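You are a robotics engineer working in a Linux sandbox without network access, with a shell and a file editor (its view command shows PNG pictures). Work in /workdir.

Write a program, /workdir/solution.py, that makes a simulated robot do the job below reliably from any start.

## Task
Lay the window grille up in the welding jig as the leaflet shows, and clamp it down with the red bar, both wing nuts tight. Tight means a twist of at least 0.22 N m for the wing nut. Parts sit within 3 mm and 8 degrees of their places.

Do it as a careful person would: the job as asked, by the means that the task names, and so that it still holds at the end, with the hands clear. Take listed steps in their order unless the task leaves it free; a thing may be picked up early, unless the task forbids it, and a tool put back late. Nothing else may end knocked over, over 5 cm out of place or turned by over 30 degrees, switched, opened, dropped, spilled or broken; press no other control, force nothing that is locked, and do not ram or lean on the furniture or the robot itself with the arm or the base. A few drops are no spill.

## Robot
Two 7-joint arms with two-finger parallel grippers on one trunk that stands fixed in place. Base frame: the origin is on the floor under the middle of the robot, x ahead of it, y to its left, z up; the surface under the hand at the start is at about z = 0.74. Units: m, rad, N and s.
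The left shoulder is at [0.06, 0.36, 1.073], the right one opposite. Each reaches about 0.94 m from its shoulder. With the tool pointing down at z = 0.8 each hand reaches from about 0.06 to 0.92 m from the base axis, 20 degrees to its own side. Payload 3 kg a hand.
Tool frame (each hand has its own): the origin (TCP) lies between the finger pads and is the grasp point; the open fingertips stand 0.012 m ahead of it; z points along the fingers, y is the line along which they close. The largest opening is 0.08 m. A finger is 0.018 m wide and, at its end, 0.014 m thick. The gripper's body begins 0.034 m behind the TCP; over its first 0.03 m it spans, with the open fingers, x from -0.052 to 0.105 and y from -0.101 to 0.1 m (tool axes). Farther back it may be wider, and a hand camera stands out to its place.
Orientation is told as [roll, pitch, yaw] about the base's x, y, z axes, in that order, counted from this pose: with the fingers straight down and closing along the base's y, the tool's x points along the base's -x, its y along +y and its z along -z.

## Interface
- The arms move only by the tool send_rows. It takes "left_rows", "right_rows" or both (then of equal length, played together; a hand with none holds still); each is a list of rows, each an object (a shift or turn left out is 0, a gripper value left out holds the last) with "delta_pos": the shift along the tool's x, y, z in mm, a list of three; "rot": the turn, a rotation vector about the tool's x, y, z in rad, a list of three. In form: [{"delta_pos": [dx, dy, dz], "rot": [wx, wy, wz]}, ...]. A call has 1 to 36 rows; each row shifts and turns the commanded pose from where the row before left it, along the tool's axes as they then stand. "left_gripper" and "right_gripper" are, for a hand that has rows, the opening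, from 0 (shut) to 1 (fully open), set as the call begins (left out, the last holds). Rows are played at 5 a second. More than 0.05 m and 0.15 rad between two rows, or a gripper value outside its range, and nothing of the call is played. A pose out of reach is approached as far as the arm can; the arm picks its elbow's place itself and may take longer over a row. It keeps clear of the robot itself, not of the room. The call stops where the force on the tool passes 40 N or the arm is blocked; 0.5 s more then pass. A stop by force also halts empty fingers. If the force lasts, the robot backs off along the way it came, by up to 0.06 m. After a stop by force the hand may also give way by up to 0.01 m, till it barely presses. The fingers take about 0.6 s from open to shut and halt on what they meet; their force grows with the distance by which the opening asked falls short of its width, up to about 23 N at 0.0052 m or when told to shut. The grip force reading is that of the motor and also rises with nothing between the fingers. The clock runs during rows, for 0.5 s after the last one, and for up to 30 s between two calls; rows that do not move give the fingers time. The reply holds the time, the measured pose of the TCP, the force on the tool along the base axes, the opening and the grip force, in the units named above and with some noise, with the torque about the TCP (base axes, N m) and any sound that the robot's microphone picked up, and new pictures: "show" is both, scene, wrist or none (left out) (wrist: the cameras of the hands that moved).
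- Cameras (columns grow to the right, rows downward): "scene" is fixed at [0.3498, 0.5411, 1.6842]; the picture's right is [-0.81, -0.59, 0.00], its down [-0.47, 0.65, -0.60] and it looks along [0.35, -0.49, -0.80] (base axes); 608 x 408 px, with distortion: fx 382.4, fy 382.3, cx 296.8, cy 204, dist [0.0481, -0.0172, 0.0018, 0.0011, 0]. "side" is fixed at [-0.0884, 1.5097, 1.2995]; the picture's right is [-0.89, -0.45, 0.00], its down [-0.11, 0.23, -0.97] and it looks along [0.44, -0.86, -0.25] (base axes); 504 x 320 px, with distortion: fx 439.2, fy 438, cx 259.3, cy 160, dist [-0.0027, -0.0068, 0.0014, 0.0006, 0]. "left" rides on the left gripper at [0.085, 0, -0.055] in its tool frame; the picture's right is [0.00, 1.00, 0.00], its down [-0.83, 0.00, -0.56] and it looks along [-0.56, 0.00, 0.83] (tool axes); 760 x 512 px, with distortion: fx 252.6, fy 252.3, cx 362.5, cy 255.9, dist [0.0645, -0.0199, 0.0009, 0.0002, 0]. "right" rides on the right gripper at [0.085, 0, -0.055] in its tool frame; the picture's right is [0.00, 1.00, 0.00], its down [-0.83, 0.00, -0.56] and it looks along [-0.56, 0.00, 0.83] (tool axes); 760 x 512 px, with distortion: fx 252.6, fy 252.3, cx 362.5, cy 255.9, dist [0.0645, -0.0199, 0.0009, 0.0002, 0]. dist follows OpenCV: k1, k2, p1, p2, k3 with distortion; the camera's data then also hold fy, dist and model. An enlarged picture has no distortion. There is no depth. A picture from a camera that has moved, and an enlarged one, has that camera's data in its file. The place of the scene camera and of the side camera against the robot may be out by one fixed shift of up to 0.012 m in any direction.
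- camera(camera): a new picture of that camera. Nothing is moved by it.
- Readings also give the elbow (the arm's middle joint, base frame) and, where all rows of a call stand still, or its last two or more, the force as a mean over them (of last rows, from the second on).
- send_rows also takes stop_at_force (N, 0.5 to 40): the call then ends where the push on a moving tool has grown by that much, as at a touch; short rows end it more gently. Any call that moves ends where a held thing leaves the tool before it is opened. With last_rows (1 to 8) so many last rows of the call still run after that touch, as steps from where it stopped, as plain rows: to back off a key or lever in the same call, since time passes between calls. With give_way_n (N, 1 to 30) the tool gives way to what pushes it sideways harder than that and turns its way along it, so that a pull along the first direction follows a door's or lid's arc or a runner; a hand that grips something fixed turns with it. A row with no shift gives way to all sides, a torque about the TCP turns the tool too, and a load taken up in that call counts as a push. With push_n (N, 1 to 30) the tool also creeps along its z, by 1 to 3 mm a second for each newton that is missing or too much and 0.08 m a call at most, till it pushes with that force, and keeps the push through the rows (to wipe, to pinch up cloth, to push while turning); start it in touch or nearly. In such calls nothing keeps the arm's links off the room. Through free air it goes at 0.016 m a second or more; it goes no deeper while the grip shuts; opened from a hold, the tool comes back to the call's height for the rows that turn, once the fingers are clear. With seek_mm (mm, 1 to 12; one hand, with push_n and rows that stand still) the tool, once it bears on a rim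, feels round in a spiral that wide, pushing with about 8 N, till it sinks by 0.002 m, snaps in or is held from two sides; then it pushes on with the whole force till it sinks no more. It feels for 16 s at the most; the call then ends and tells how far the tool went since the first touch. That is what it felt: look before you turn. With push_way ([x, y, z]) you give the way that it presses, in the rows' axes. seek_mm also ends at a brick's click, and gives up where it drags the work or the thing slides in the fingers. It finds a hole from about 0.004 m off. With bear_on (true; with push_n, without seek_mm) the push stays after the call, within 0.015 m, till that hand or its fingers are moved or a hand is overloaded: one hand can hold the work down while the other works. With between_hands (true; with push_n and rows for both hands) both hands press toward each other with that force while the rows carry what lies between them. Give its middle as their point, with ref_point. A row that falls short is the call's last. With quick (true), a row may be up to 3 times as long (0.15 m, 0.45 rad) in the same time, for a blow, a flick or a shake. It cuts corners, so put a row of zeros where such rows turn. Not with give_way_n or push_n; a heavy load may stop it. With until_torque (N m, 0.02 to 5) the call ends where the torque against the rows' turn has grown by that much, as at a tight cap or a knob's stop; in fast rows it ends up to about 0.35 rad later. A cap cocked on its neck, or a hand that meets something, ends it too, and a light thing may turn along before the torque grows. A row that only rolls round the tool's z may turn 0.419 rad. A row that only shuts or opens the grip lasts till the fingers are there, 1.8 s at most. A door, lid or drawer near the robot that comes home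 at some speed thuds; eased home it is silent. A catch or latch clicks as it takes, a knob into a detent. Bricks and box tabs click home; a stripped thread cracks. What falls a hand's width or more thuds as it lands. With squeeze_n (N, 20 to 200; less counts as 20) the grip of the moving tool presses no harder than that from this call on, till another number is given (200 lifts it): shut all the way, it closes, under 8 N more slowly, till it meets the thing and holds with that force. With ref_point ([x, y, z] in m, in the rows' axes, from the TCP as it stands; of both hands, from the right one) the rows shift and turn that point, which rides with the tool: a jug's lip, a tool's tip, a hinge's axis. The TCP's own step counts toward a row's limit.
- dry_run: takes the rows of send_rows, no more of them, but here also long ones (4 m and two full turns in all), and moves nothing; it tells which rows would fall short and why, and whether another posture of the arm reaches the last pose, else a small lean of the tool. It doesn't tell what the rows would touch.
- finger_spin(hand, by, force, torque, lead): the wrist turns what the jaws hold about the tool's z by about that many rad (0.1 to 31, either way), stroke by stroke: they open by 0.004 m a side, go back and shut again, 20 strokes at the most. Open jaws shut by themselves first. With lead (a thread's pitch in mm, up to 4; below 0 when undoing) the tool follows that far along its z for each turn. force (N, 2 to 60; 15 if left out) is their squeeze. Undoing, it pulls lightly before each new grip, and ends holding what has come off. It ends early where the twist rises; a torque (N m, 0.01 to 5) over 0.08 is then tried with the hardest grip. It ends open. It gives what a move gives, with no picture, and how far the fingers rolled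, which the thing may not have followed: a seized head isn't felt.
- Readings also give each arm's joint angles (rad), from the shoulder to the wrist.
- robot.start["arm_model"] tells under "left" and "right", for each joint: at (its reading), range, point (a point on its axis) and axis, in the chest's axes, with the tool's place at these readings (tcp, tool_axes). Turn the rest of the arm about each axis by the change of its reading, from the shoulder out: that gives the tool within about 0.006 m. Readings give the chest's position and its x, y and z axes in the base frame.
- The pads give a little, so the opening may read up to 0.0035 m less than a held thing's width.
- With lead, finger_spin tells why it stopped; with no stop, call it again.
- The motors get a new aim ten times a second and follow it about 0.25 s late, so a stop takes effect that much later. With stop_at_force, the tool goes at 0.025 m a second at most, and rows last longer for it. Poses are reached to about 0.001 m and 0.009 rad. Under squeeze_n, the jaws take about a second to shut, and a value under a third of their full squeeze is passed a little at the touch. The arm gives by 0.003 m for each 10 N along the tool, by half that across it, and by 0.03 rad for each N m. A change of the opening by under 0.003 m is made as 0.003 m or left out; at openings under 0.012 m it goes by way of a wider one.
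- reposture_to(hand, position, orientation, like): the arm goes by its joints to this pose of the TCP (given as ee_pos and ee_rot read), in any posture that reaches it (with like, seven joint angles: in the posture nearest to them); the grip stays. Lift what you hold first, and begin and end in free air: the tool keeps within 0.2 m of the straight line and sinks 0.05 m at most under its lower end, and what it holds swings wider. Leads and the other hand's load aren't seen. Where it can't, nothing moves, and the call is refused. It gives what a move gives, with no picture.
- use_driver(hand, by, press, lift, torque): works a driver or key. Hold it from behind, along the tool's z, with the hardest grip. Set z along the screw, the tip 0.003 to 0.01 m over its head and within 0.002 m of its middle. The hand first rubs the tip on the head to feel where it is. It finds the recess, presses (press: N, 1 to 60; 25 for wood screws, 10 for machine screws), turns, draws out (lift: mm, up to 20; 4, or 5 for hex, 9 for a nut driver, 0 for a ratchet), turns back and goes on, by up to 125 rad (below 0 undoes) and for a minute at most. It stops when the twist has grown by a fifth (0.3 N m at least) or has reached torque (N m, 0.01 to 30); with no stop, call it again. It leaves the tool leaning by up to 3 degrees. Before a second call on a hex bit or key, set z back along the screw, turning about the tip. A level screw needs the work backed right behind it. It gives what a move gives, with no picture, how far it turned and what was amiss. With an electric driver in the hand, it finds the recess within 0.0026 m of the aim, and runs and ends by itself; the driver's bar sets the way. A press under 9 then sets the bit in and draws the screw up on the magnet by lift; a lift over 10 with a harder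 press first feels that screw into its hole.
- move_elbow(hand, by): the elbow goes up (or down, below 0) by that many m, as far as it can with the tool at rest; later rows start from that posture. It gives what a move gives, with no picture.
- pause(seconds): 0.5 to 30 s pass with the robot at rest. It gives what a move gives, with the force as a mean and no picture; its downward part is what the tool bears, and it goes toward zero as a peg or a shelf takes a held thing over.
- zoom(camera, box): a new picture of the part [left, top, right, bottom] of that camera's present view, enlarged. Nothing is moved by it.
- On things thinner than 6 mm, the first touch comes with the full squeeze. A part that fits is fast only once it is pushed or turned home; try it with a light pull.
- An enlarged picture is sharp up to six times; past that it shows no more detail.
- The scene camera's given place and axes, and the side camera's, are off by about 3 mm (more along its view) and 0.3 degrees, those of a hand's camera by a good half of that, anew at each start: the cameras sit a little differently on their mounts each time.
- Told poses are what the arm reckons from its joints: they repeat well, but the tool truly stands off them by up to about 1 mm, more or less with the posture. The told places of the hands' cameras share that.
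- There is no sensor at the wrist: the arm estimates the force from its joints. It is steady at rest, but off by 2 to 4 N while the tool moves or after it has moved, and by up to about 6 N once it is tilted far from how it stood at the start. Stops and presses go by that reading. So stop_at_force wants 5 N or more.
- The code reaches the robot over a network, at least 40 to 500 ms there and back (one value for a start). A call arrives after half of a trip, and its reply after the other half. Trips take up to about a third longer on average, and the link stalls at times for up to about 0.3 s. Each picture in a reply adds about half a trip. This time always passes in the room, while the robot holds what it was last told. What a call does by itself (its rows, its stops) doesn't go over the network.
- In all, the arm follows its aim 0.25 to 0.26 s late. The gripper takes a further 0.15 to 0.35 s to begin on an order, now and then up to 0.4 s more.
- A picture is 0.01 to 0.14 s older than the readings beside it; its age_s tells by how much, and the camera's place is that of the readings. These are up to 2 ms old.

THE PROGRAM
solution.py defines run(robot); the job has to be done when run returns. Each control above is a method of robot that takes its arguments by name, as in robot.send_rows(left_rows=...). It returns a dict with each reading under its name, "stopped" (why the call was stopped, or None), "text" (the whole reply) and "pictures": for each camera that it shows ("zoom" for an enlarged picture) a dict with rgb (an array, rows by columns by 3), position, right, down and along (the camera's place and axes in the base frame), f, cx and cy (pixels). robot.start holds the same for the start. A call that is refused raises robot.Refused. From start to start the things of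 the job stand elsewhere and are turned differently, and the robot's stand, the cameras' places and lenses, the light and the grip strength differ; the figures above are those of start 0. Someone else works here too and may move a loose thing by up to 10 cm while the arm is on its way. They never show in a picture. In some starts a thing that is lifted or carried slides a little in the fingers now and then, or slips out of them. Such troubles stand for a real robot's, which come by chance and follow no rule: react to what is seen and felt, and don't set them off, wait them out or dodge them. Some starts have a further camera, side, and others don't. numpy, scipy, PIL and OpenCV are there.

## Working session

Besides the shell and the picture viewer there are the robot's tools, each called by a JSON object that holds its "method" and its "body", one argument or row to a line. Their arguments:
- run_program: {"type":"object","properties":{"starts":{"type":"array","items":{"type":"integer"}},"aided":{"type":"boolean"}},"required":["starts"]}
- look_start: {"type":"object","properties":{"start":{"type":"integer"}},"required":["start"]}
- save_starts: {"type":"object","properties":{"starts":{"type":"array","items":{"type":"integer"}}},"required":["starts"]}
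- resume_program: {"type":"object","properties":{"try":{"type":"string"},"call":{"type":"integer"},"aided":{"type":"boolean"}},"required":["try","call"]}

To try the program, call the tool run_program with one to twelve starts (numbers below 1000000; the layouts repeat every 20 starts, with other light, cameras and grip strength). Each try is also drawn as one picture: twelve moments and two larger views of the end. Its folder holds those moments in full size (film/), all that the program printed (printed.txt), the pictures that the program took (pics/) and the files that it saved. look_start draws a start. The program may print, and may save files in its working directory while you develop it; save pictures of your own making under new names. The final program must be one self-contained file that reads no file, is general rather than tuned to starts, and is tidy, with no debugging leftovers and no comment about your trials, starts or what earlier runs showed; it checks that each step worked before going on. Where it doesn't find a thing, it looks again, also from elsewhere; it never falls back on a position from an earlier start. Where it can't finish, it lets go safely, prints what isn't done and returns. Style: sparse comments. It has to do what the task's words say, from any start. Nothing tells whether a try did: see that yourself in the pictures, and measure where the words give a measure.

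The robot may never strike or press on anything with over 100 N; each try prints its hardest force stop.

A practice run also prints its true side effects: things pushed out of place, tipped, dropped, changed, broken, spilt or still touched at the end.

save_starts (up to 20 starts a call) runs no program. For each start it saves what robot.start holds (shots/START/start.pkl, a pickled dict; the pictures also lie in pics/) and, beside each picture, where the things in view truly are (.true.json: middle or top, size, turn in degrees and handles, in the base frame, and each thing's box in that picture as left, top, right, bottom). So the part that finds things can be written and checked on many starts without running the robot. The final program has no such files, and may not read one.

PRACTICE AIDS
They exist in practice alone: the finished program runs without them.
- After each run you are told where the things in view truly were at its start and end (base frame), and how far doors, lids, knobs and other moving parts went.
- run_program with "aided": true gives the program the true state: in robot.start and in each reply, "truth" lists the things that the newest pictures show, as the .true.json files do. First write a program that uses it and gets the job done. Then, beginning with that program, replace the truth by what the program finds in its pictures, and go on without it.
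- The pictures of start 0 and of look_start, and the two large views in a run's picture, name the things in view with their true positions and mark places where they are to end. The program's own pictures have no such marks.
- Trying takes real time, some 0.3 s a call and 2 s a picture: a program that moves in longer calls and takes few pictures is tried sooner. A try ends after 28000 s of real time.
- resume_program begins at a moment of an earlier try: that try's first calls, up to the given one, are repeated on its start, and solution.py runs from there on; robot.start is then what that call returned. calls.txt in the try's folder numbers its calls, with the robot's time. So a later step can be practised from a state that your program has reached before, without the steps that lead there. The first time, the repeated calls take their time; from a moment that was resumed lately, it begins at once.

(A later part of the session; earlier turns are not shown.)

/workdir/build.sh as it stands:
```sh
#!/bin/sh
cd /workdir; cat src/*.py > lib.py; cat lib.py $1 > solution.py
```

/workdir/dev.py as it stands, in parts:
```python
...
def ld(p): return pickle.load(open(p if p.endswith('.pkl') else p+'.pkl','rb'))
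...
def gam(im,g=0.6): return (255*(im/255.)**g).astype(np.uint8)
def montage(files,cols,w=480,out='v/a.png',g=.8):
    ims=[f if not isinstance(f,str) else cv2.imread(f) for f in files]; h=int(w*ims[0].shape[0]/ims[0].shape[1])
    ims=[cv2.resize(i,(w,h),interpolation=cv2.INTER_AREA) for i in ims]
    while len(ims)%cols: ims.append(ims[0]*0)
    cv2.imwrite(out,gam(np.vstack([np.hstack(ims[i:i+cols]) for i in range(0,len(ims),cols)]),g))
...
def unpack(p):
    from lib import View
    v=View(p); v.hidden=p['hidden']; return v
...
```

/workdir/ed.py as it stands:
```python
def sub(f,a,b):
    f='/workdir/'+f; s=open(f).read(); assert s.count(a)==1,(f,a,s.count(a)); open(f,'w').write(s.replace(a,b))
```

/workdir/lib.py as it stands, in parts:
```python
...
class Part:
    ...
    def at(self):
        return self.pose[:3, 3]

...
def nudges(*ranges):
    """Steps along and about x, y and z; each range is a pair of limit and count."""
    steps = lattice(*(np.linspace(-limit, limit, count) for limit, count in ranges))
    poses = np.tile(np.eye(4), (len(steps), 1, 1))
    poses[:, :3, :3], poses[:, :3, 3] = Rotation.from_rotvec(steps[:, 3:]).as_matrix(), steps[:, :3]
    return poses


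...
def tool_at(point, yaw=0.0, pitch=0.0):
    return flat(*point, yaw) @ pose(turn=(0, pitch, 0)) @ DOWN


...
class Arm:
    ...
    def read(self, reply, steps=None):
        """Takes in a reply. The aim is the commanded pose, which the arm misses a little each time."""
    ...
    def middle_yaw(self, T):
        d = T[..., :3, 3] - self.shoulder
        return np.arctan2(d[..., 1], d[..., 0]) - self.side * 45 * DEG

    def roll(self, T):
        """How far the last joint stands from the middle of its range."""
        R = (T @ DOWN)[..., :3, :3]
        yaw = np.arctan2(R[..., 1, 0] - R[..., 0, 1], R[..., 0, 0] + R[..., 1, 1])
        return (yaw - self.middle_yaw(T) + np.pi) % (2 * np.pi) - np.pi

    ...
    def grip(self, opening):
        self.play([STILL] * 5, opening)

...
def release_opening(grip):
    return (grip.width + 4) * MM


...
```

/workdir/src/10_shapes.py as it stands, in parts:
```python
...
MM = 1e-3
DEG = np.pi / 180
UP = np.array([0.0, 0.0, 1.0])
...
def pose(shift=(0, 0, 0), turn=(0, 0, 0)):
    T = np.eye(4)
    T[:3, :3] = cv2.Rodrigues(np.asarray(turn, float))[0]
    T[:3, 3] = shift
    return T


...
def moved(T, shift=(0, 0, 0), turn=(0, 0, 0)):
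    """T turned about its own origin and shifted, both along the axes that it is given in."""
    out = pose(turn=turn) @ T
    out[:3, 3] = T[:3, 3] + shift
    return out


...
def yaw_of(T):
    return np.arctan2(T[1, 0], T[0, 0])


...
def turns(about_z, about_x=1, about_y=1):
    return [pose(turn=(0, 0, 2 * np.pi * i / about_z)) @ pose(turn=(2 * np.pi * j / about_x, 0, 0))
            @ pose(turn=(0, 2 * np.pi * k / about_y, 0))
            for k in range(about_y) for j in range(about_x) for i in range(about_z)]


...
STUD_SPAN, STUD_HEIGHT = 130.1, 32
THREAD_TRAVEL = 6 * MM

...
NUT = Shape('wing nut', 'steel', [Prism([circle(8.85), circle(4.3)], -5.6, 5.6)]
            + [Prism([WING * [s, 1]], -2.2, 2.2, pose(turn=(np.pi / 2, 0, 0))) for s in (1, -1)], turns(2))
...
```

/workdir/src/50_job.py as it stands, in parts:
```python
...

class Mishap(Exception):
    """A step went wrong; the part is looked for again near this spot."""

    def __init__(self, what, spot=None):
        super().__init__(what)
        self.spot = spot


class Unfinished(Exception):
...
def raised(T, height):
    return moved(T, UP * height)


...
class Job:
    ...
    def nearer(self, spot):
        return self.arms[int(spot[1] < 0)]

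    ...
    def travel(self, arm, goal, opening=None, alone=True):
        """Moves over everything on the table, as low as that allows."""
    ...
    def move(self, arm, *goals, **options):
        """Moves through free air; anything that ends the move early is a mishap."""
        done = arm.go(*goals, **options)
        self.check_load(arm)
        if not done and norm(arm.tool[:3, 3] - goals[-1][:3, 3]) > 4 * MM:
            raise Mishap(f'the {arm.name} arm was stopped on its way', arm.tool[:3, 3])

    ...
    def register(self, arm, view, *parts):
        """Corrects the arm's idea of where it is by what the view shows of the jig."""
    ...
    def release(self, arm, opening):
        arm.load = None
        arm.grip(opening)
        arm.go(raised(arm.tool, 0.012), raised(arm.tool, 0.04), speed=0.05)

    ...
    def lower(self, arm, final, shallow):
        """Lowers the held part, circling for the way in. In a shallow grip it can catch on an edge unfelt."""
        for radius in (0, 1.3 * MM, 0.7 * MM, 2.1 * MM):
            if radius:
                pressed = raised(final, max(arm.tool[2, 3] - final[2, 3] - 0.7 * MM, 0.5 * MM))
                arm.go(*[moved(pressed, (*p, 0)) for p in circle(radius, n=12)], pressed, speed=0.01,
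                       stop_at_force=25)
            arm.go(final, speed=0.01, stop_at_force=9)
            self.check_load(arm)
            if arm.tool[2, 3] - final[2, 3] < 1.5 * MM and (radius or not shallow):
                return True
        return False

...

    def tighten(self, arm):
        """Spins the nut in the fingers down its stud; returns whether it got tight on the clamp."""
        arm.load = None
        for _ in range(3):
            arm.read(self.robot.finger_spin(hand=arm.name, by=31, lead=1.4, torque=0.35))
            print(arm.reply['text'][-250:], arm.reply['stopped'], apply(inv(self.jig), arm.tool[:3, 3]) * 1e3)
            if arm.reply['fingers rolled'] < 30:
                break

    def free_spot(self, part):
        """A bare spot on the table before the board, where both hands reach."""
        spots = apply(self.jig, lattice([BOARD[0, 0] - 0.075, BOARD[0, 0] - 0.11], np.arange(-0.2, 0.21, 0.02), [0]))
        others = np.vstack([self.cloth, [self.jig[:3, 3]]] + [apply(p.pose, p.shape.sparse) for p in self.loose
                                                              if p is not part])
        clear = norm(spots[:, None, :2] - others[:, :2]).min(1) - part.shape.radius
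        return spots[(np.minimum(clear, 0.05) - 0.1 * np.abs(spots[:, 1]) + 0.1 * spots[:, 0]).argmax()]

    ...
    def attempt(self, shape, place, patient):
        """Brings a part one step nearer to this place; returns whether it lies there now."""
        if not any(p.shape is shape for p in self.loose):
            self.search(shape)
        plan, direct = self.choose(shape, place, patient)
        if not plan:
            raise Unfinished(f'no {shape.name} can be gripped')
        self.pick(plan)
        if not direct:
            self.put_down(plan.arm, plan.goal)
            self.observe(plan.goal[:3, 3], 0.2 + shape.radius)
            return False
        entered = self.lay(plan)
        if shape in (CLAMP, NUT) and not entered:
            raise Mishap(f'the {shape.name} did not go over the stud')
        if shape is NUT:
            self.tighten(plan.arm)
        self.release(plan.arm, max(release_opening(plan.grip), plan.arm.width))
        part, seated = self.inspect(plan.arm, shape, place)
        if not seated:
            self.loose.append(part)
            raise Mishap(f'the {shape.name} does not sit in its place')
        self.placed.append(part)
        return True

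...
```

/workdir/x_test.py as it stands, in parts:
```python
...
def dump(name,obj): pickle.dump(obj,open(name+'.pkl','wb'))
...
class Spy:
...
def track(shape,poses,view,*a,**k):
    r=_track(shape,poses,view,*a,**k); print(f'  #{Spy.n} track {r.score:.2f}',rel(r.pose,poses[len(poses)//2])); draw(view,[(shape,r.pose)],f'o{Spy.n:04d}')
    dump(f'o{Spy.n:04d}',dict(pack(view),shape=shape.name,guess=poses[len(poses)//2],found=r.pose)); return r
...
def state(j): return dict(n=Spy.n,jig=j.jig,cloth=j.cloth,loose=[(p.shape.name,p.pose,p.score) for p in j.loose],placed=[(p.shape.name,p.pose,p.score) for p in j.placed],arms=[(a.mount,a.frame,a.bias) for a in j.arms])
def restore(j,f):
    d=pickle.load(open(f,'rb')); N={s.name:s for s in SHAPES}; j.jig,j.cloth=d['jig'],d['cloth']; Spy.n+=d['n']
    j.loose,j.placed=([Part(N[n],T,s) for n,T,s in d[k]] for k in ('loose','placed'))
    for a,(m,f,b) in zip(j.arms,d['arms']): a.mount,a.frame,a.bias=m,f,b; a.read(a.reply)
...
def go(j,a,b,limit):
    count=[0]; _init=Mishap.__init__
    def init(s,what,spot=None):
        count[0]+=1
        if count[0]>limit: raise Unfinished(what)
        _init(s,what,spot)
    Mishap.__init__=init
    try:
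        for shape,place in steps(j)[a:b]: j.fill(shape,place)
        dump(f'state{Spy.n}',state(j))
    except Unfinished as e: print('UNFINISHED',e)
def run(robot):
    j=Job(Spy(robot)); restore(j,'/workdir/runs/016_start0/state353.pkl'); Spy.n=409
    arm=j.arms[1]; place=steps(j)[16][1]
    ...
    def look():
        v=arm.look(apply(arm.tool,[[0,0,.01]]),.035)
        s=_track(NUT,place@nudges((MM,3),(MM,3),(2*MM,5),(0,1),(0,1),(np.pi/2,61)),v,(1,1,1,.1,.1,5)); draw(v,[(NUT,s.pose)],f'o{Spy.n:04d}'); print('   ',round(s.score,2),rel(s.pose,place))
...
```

{"method": "resume_program", "body": {
  "try": "018_start0",
  "call": 407
}}

```text
start 0: the program ran to its end; ended at 1248 s after 21 calls; force stops 0; side effects: none; picture: runs/019_start0/film.png
truly, at the start (base frame, m): long rail middle [0.725, 0.301, 0.756], turned -90.0 degrees; long rail middle [0.725, 0.337, 0.756], turned -90.0 degrees; plain bar middle [0.725, 0.229, 0.756], turned -90.0 degrees; plain bar middle [0.725, 0.265, 0.756], turned -90.0 degrees; twisted bar middle [0.725, 0.157, 0.756], turned -90.0 degrees; twisted bar middle [0.725, 0.193, 0.756], turned -90.0 degrees; iron scroll middle [0.823, -0.235, 0.756], turned -90.0 degrees; iron scroll middle [0.823, -0.321, 0.756], turned -90.0 degrees; iron scroll middle [0.883, -0.419, 0.756], turned -45.0 degrees; iron scroll middle [0.709, -0.235, 0.756], turned -90.0 degrees; iron ring middle [0.723, -0.321, 0.756], turned -90.0 degrees; iron ring middle [0.758, -0.434, 0.756], turned -13.0 degrees; brass diamond middle [0.609, -0.235, 0.756], turned -90.0 degrees; brass spear tip middle [0.431, -0.252, 0.746], turned -68.0 degrees; brass spear tip middle [0.524, -0.202, 0.746], turned -38.0 degrees; clamp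 bar middle [0.727, 0.392, 0.754], turned 83.0 degrees
truly, at the end (base frame, m): long rail middle [0.796, -0.026, 0.762], turned 180.0 degrees; long rail middle [0.615, -0.025, 0.762], turned 180.0 degrees; plain bar middle [0.706, 0.079, 0.762], turned -90.0 degrees; plain bar middle [0.706, -0.129, 0.762], turned 90.0 degrees; twisted bar middle [0.706, 0.01, 0.762], turned -90.0 degrees; twisted bar middle [0.706, -0.06, 0.762], turned -90.0 degrees; iron scroll middle [0.749, 0.044, 0.762], turned -91.0 degrees; iron scroll middle [0.747, -0.095, 0.762], turned 89.0 degrees; iron scroll middle [0.664, 0.044, 0.762], turned -90.0 degrees; iron scroll middle [0.664, -0.095, 0.762], turned 90.0 degrees; iron ring middle [0.649, -0.026, 0.762], turned -63.0 degrees; iron ring middle [0.763, -0.026, 0.762], turned 9.0 degrees; brass diamond middle [0.706, -0.025, 0.762], turned -89.0 degrees; brass spear tip middle [0.823, 0.009, 0.762], turned -90.0 degrees; brass spear tip middle [0.823, -0.06, 0.762], turned -91.0 degrees; clamp bar middle [0.706, -0.025, 0.778], turned 0.0 degrees
the torque asked for']
spin 0.35 [  -1.2 -129.6   31.9] yaw 119 [-0.8 -1.4 -2.3] [0.32, -0.14, 0.15] 0.0293 0.2 the twist at the wrist rose to the torque asked for  fingers rolled: 0.017 | strokes: 2 | stopped: the twist at the wrist rose to the torque asked for
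    0.9 [-1.  1. -1.][ 0.  -0.  38.5]
    #419 ! ['stopped: the twist at the wrist rose to the torque asked for']
spin 0.5 [  -1.4 -129.2   32.3] yaw 118 [-0.2 -0.6 -2.1] [-0.02, 0.05, 0.24] 0.0293 0.1 the twist at the wrist rose to the torque asked for  fingers rolled: 0.017 | strokes: 2 | stopped: the twist at the wrist rose to the torque asked for
    0.93 [-0.7  0.8 -1.2][ 0.  -0.  38.5]
    #421 ! ['stopped: the twist at the wrist rose to the torque asked for']
spin 0.5 [  -1.1 -129.4   32. ] yaw 118 [ 0.3 -1.5 -0.5] [0.22, 0.17, 0.16] 0.0293 0.1 the twist at the wrist rose to the torque asked for  fingers rolled: 0.017 | strokes: 2 | stopped: the twist at the wrist rose to the torque asked for
    0.93 [-0.5  0.6 -1.3][ 0.  -0.  38.4]
    #423 ! ['stopped: the twist at the wrist rose to the torque asked for']
spin 0.8 [  -1.  -129.4   32.2] yaw 116 [-0.4 -0.2 -0.5] [0.12, -0.04, 0.12] 0.029 0.2 the twist at the wrist rose to the torque asked for  fingers rolled: 0.017 | strokes: 2 | stopped: the twist at the wrist rose to the torque asked for
    0.9 [-1.   0.9 -1.3][ 0.  -0.  38.4]
    #425 ! ['stopped: the twist at the wrist rose to the torque asked for']
spin 0.8 [  -1.7 -129.6   32.3] yaw 113 [ 0.1 -0.2 -1.2] [0.02, 0.28, 0.13] 0.0305 0.1 the twist at the wrist rose to the torque asked for  fingers rolled: 0.017 | strokes: 2 | stopped: the twist at the wrist rose to the torque asked for
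    0.92 [-1.   0.7 -1.2][ 0.  -0.  38.4]
    #427 ! ['stopped: the twist at the wrist rose to the torque asked for']
spin 1.5 [  -1.6 -129.4   32.3] yaw 110 [-0.4 -0.2 -0.4] [0.05, -0.05, 0.0] 0.0317 0.1 the twist at the wrist rose to the torque asked for  fingers rolled: 0.89 | strokes: 2 | stopped: the twist at the wrist rose to the torque asked for
    0.93 [-0.9  0.6 -1.3][ 0.  -0.  38.4]
['stopped', 'text', 'time', 'left_ee_pos', 'left_ee_rot', 'left_force', 'left_mean force', 'left_torque', 'left_width', 'left_grasp_force', 'left_joint angles', 'left_elbow', 'right_ee_pos', 'right_ee_rot', 'right_force', 'right_mean force', 'right_torque', 'right_width', 'right_grasp_force', 'right_joint angles', 'right_elbow', 'chest position', 'chest axes', 'stops so far', 'fingers rolled', 'strokes', 'pictures']
```

```bash
cd /workdir; head -12 runs/019_start0/printed.txt | cut -c1-200; python3 -c "
from dev import *
import glob
f=sorted(glob.glob('runs/019_start0/o*.jpg'))
montage(f[:5]+f[-1:],3,500)"
```

```text
start [  -1.1 -129.5   36.9] yaw -27 [-0.9  1.7 -0.9] [-0.26, 0.1, 0.19] 0.0605 0.1 None 2.99 times; it has an f, cx and cy of its ow  times; it has an f, cx and cy of its own
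    0.96 [-1.4  0.5 -0. ][  0.    0.  -53.1]
    #411 ! ['stopped: the twist at the wrist rose to the torque asked for']
spin 0.35 [  -1.4 -129.4   36.3] yaw -121 [-1.  -0.8 -0.4] [0.27, 0.1, 0.31] 0.06 0.0 the twist at the wrist rose to the torque asked for  fingers rolled: 4.73 | strokes: 4 | stopped: the twist at the
    0.96 [-1.4  0.7 -1.4][-0.   0.  39.3]
    #413 ! ['stopped: the grip shut on nothing']
spin 0.35 [  -1.4 -129.6   33.1] yaw -149 [-1.3  0.  -0.5] [0.04, 0.03, 0.02] 0.018 22.9 the grip shut on nothing  fingers rolled: 0.367 | strokes: 1 | stopped: the grip shut on nothing
    0.92 [-1.4  1.1 -0.9][-0.  -0.  58.4]
    #415 ! ['stopped: the twist at the wrist rose to the torque asked for']
spin 0.35 [  -1.7 -129.9   31.9] yaw 119 [ 0.1  0.5 -1.5] [-0.19, -0.01, 0.22] 0.0492 0.1 the twist at the wrist rose to the torque asked for  fingers rolled: 4.573 | strokes: 8 | stopped: the twist a
    0.94 [-0.8  0.6 -1.2][ 0.  -0.  38.6]
    #417 ! ['stopped: the twist at the wrist rose to the torque asked for']
```

View /workdir/v/a.png

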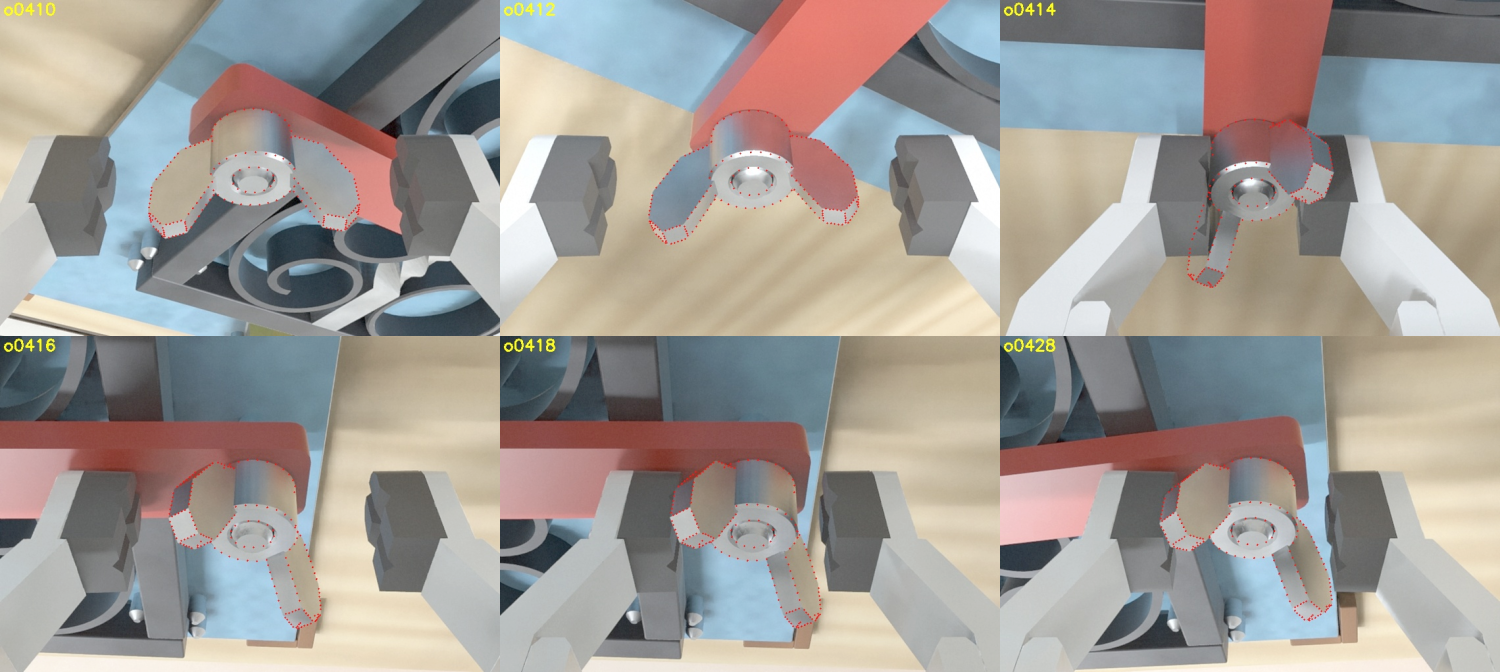

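```bash
cd /workdir
python3 - <<'EOF'
from ed import sub
sub('src/10_shapes.py','THREAD_TRAVEL = 6 * MM','THREAD_TRAVEL, THREAD_LEAD = 6.5 * MM, 1.25 * MM')
sub('src/50_job.py',"final[2, 3] < 1.5 * MM and","final[2, 3] < 2 * MM and")
s=open('src/50_job.py').read()
a=s.index("    def tighten(self"); b=s.index("    def free_spot")
s=s[:a]+'''    def sight_nut(self, arm, place):
        """The nut on the stud under the hand, or None."""
        view = arm.look([place[:3, 3]], 0.06)
        self.register(arm, view, *(Part(NUT, place @ S) for S in turns(12)))
        steps = nudges((MM, 3), (MM, 3), (5 * MM, 11), (0, 1), (0, 1), (90 * DEG, 46))
        seen = track(NUT, raised(place, 3 * MM) @ steps, view, (0.2, 0.2, 2, 0.1, 0.1, 5))
        return Part(NUT, seen.pose, seen.score) if seen.score > 0.65 else None

    def run_down(self, arm, place):
        """Spins the held nut down to just above the clamp, which would tip under one tight nut alone."""
        arm.load, due = None, 2 * np.pi * THREAD_TRAVEL / THREAD_LEAD
        for _ in range(5):
            arm.read(self.robot.finger_spin(hand=arm.name, by=min(due, 17), lead=THREAD_LEAD / MM, torque=0.3))
            due -= arm.reply.get('fingers rolled', 0)
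            if arm.reply['stopped'] or due < 0.5:
                break
        self.release(arm, NUT_OPENING)
        nut = self.sight_nut(arm, place)
        if not nut:
            raise Mishap('the wing nut is not on its stud', place[:3, 3])
        return nut

    def tighten(self, place):
        """Turns the nut by its hub, where the jaws cannot cam off the wings, until it resists."""
        arm = self.nearer(place[:3, 3] - self.jig[:3, 3])
        self.travel(arm, tool_at(place[:3, 3] + UP * 0.05, arm.middle_yaw(place)), NUT_OPENING)
        nut, stalls = self.sight_nut(arm, place), 0
        for _ in range(16):
            if not nut:
                raise Unfinished('a wing nut is not on its stud')
            point = np.r_[place[:2, 3], max(nut.at[2], place[2, 3]) + 8.5 * MM]
            start = max((tool_at(point, yaw_of(nut.pose) + k * np.pi) for k in (0, 1)),
                        key=lambda T: arm.roll(T) * (arm.roll(T) < 145 * DEG) - 9 * (arm.roll(T) >= 145 * DEG))
            stroke = arm.roll(start) + 140 * DEG
            self.move(arm, raised(start, 0.03))
            arm.go(start, speed=0.025, stop_at_force=10)
            arm.grip(0)
            arm.go(moved(start, -UP * THREAD_LEAD * stroke / (2 * np.pi), -UP * stroke), until_torque=TWIST)
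            resisted = 'torque' in (arm.reply['stopped'] or '')
            print('   stroke', arm.reply[arm.name + '_torque'], arm.force, arm.width, (arm.roll(start) - arm.roll(arm.tool)) / DEG)
            self.release(arm, NUT_OPENING)
            before, nut = nut, self.sight_nut(arm, place)
            if nut and resisted and abs(nut.pose[:3, 0] @ before.pose[:3, 1]) < 0.05 and nut.at[2] < place[2, 3] + 3 * MM:
                return
        raise Unfinished('a wing nut did not get tight')

'''+s[b:]
s=s.replace('''        if shape is NUT:
            self.tighten(plan.arm)
        self.release(plan.arm, max(release_opening(plan.grip), plan.arm.width))
''','''        if shape is NUT:
            self.placed.append(self.run_down(plan.arm, place))
            return True
        self.release(plan.arm, release_opening(plan.grip))
''')
s=s.replace("class Mishap(","NUT_OPENING, TWIST = 54 * MM, 0.6\n\n\nclass Mishap(")
open('src/50_job.py','w').write(s)
sub('x_dev.py',"        dump(f'state{Spy.n}',state(j))\n    except","        dump(f'state{Spy.n}',state(j))\n        if b>17:\n            for k in (17,16,17): j.tighten(steps(j)[k][1])\n    except")
EOF
cat x_dev.py - > x_test.py <<'EOF'
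def run(robot):
    j=Job(Spy(robot)); restore(j,'/workdir/runs/016_start0/state353.pkl')
    go(j,16,18,3)
EOF
sh build.sh x_test.py
```

```text
(no output)
```

{"method": "resume_program", "body": {
  "try": "016_start0",
  "call": 353
}}

```text
start 0: the program ran to its end; ended at 973 s after 34 calls; force stops 0; side effects: none; picture: runs/020_start0/film.png
truly, at the start (base frame, m): long rail middle [0.725, 0.301, 0.756], turned -90.0 degrees; long rail middle [0.725, 0.337, 0.756], turned -90.0 degrees; plain bar middle [0.725, 0.229, 0.756], turned -90.0 degrees; plain bar middle [0.725, 0.265, 0.756], turned -90.0 degrees; twisted bar middle [0.725, 0.157, 0.756], turned -90.0 degrees; twisted bar middle [0.725, 0.193, 0.756], turned -90.0 degrees; iron scroll middle [0.823, -0.235, 0.756], turned -90.0 degrees; iron scroll middle [0.823, -0.321, 0.756], turned -90.0 degrees; iron scroll middle [0.883, -0.419, 0.756], turned -45.0 degrees; iron scroll middle [0.709, -0.235, 0.756], turned -90.0 degrees; iron ring middle [0.723, -0.321, 0.756], turned -90.0 degrees; iron ring middle [0.758, -0.434, 0.756], turned -13.0 degrees; brass diamond middle [0.609, -0.235, 0.756], turned -90.0 degrees; brass spear tip middle [0.431, -0.252, 0.746], turned -68.0 degrees; brass spear tip middle [0.524, -0.202, 0.746], turned -38.0 degrees; clamp bar middle [0.727, 0.392, 0.754], turned 83.0 degrees
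truly, at the end (base frame, m): long rail middle [0.797, -0.025, 0.762], turned -180.0 degrees; long rail middle [0.616, -0.025, 0.762], turned -180.0 degrees; plain bar middle [0.707, 0.079, 0.762], turned -90.0 degrees; plain bar middle [0.707, -0.129, 0.762], turned 90.0 degrees; twisted bar middle [0.707, 0.01, 0.762], turned -90.0 degrees; twisted bar middle [0.707, -0.06, 0.762], turned -90.0 degrees; iron scroll middle [0.749, 0.045, 0.762], turned -90.0 degrees; iron scroll middle [0.748, -0.094, 0.762], turned 90.0 degrees; iron scroll middle [0.664, 0.045, 0.762], turned -90.0 degrees; iron scroll middle [0.665, -0.094, 0.762], turned 90.0 degrees; iron ring middle [0.65, -0.026, 0.762], turned -63.0 degrees; iron ring middle [0.763, -0.025, 0.762], turned 10.0 degrees; brass diamond middle [0.707, -0.025, 0.762], turned -89.0 degrees; brass spear tip middle [0.824, 0.01, 0.762], turned -90.0 degrees; brass spear tip middle [0.823, -0.059, 0.762], turned -91.0 degrees; clamp bar middle [0.707, -0.024, 0.772], turned 0.0 degrees
#355 == 16 wing nut cpu1
  #355 choose True r c0.0 at[ 635.7 -448.9  755.3] t0 g0/0/40 o52 tcp13 p-0 roll0 sl126
  #358 track 0.97 [-1.7  0.8 -0. ][-0.  -0.   0.5]
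  #361 grip 39.4
  #364 track 0.98 [-0.4  0.5 -1. ][0.  0.3 0.2]
  #366 track 0.88 [-0.1  0.2 -0.4][-1.2 -0.6  0.4]
    #368 ! ['stopped in row 8 (right hand): touch']
  #368 lower True [-0.4  1.1  0.8][-0.1  0.1 -0.1] F[-0.5  0.1  0.3] w39.4 partz 33.3
  #373 track 0.96 [ 0.2  0.8 -2.3][  0.    0.  -43.6]
#373 == 17 wing nut cpu3
  #373 choose False r c1.6 at[ 544.9 -398.6  747.9] t90 g0/0/40 o52 tcp11 p70 roll15 sl69
  #375 track 0.43 [ 0.3 -0.4  0.5][ 1.7 -0.9  0.5]
the wing nut is not where it was; trying again
  #377 observe wi65/t90
  #377 choose False r c1.6 at[ 544.9 -400.3  747.8] t90 g0/0/40 o52 tcp11 p70 roll15 sl69
  #379 track 0.41 [-1.8  1.2  1.4][1.6 0.1 3.9]
the wing nut is not where it was; trying again
  #381 observe wi70/t90
  #381 choose False r c1.6 at[ 545.5 -398.   748. ] t90 g0/0/40 o52 tcp11 p70 roll15 sl69
  #383 track 0.44 [-0.5 -1.1  0.2][ 2.4 -0.9  1.4]
the wing nut is not where it was; trying again
  #385 observe wi67/t90
  #385 choose False r c1.6 at[ 544.9 -400.   747.8] t90 g0/0/40 o52 tcp11 p70 roll15 sl69
  #387 track 0.43 [0.1 1.  0.4][0.8 1.  0.3]
UNFINISHED the wing nut is not where it was
```

```bash
cd /workdir; python3 -c "
from dev import *
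ims=[]
for n in (375,377):
    d=ld(f'runs/020_start0/o{n:04d}'); v=unpack(d); ims.append(gam(v.rgb[:,:,::-1],.8)); ims.append(f'runs/020_start0/o{n:04d}.jpg')
montage(ims,2,700,g=1)"
```

```text
(no output)
```

View /workdir/v/a.png

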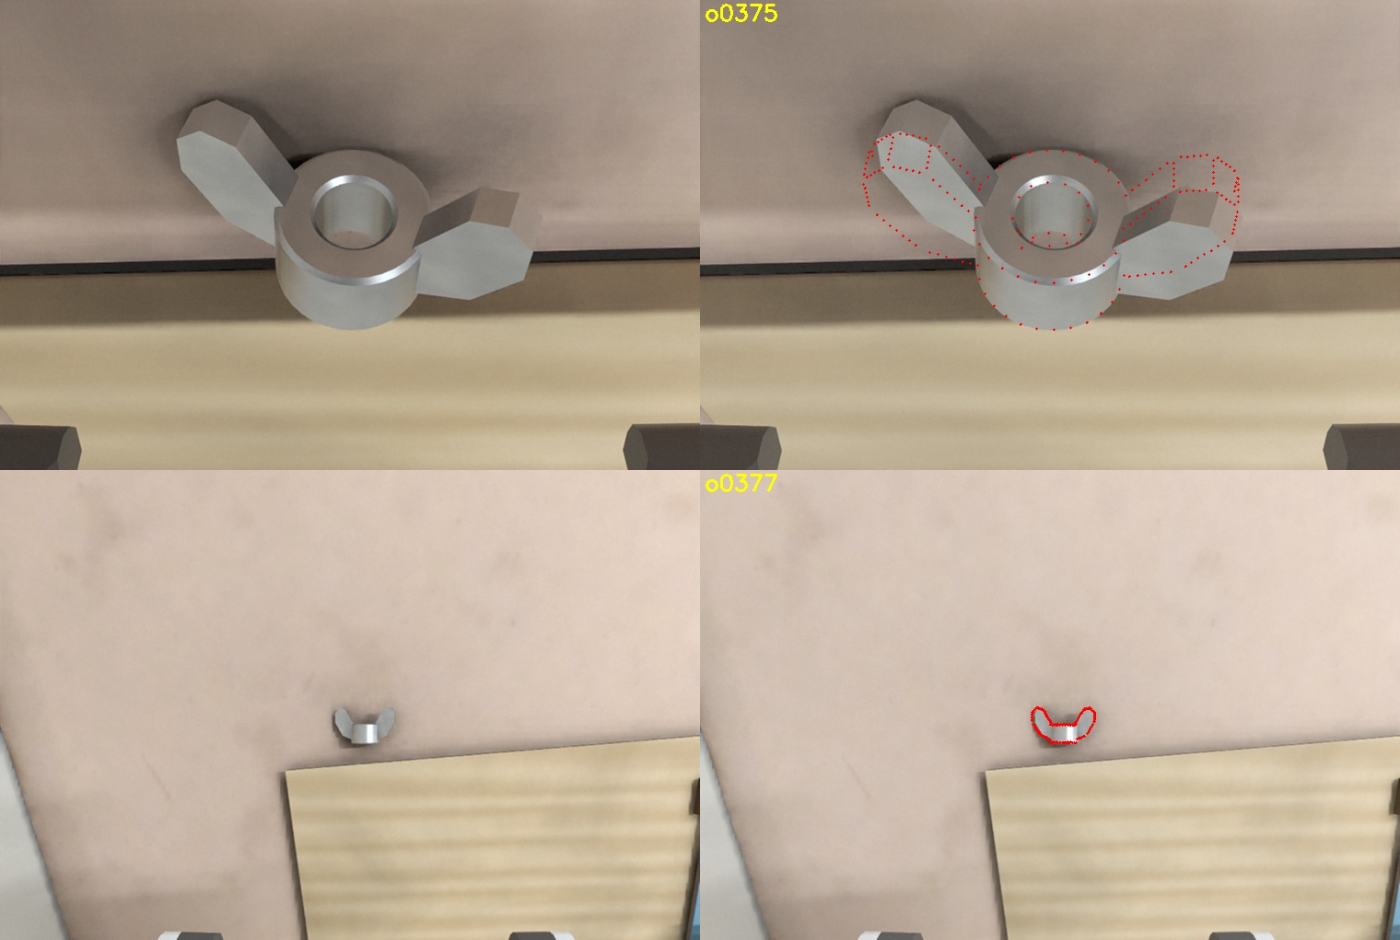

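```bash
cd /workdir; ls; wc -l src/*.py x_dev.py; cat x_test.py | tail -20
```

```text
ba.npy
ba.py
base.py
build.sh
dev.py
ed.py
lib.py
pics
runs
shots
solution.py
src
start0
t1.py
t2.py
t3.py
t4.py
t5.py
test_detect.py
test_plan.py
v
x_collect.py
x_dev.py
x_test.py
  297 src/10_shapes.py
  150 src/20_vision.py
  374 src/25_detect.py
  157 src/30_arm.py
  260 src/40_plan.py
  397 src/50_job.py
   80 x_dev.py
 1715 total
def fill(s,shape,place):
    print(f'#{Spy.n} == {len(s.placed)} {shape.name} cpu{time.process_time():.0f}'); dump(f'state{Spy.n}',state(s)); _fill(s,shape,place)
Job.fill=fill
def steps(j): return [(shape,j.jig@flat(x*MM,y*MM,z*MM,yaw*DEG)) for shape,places in LEAFLET for x,y,z,yaw in places]
def go(j,a,b,limit):
    count=[0]; _init=Mishap.__init__
    def init(s,what,spot=None):
        count[0]+=1
        if count[0]>limit: raise Unfinished(what)
        _init(s,what,spot)
    Mishap.__init__=init
    try:
        for shape,place in steps(j)[a:b]: j.fill(shape,place)
        dump(f'state{Spy.n}',state(j))
        if b>17:
            for k in (17,16,17): j.tighten(steps(j)[k][1])
    except Unfinished as e: print('UNFINISHED',e)
def run(robot):
    j=Job(Spy(robot)); restore(j,'/workdir/runs/016_start0/state353.pkl')
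    go(j,16,18,3)
```

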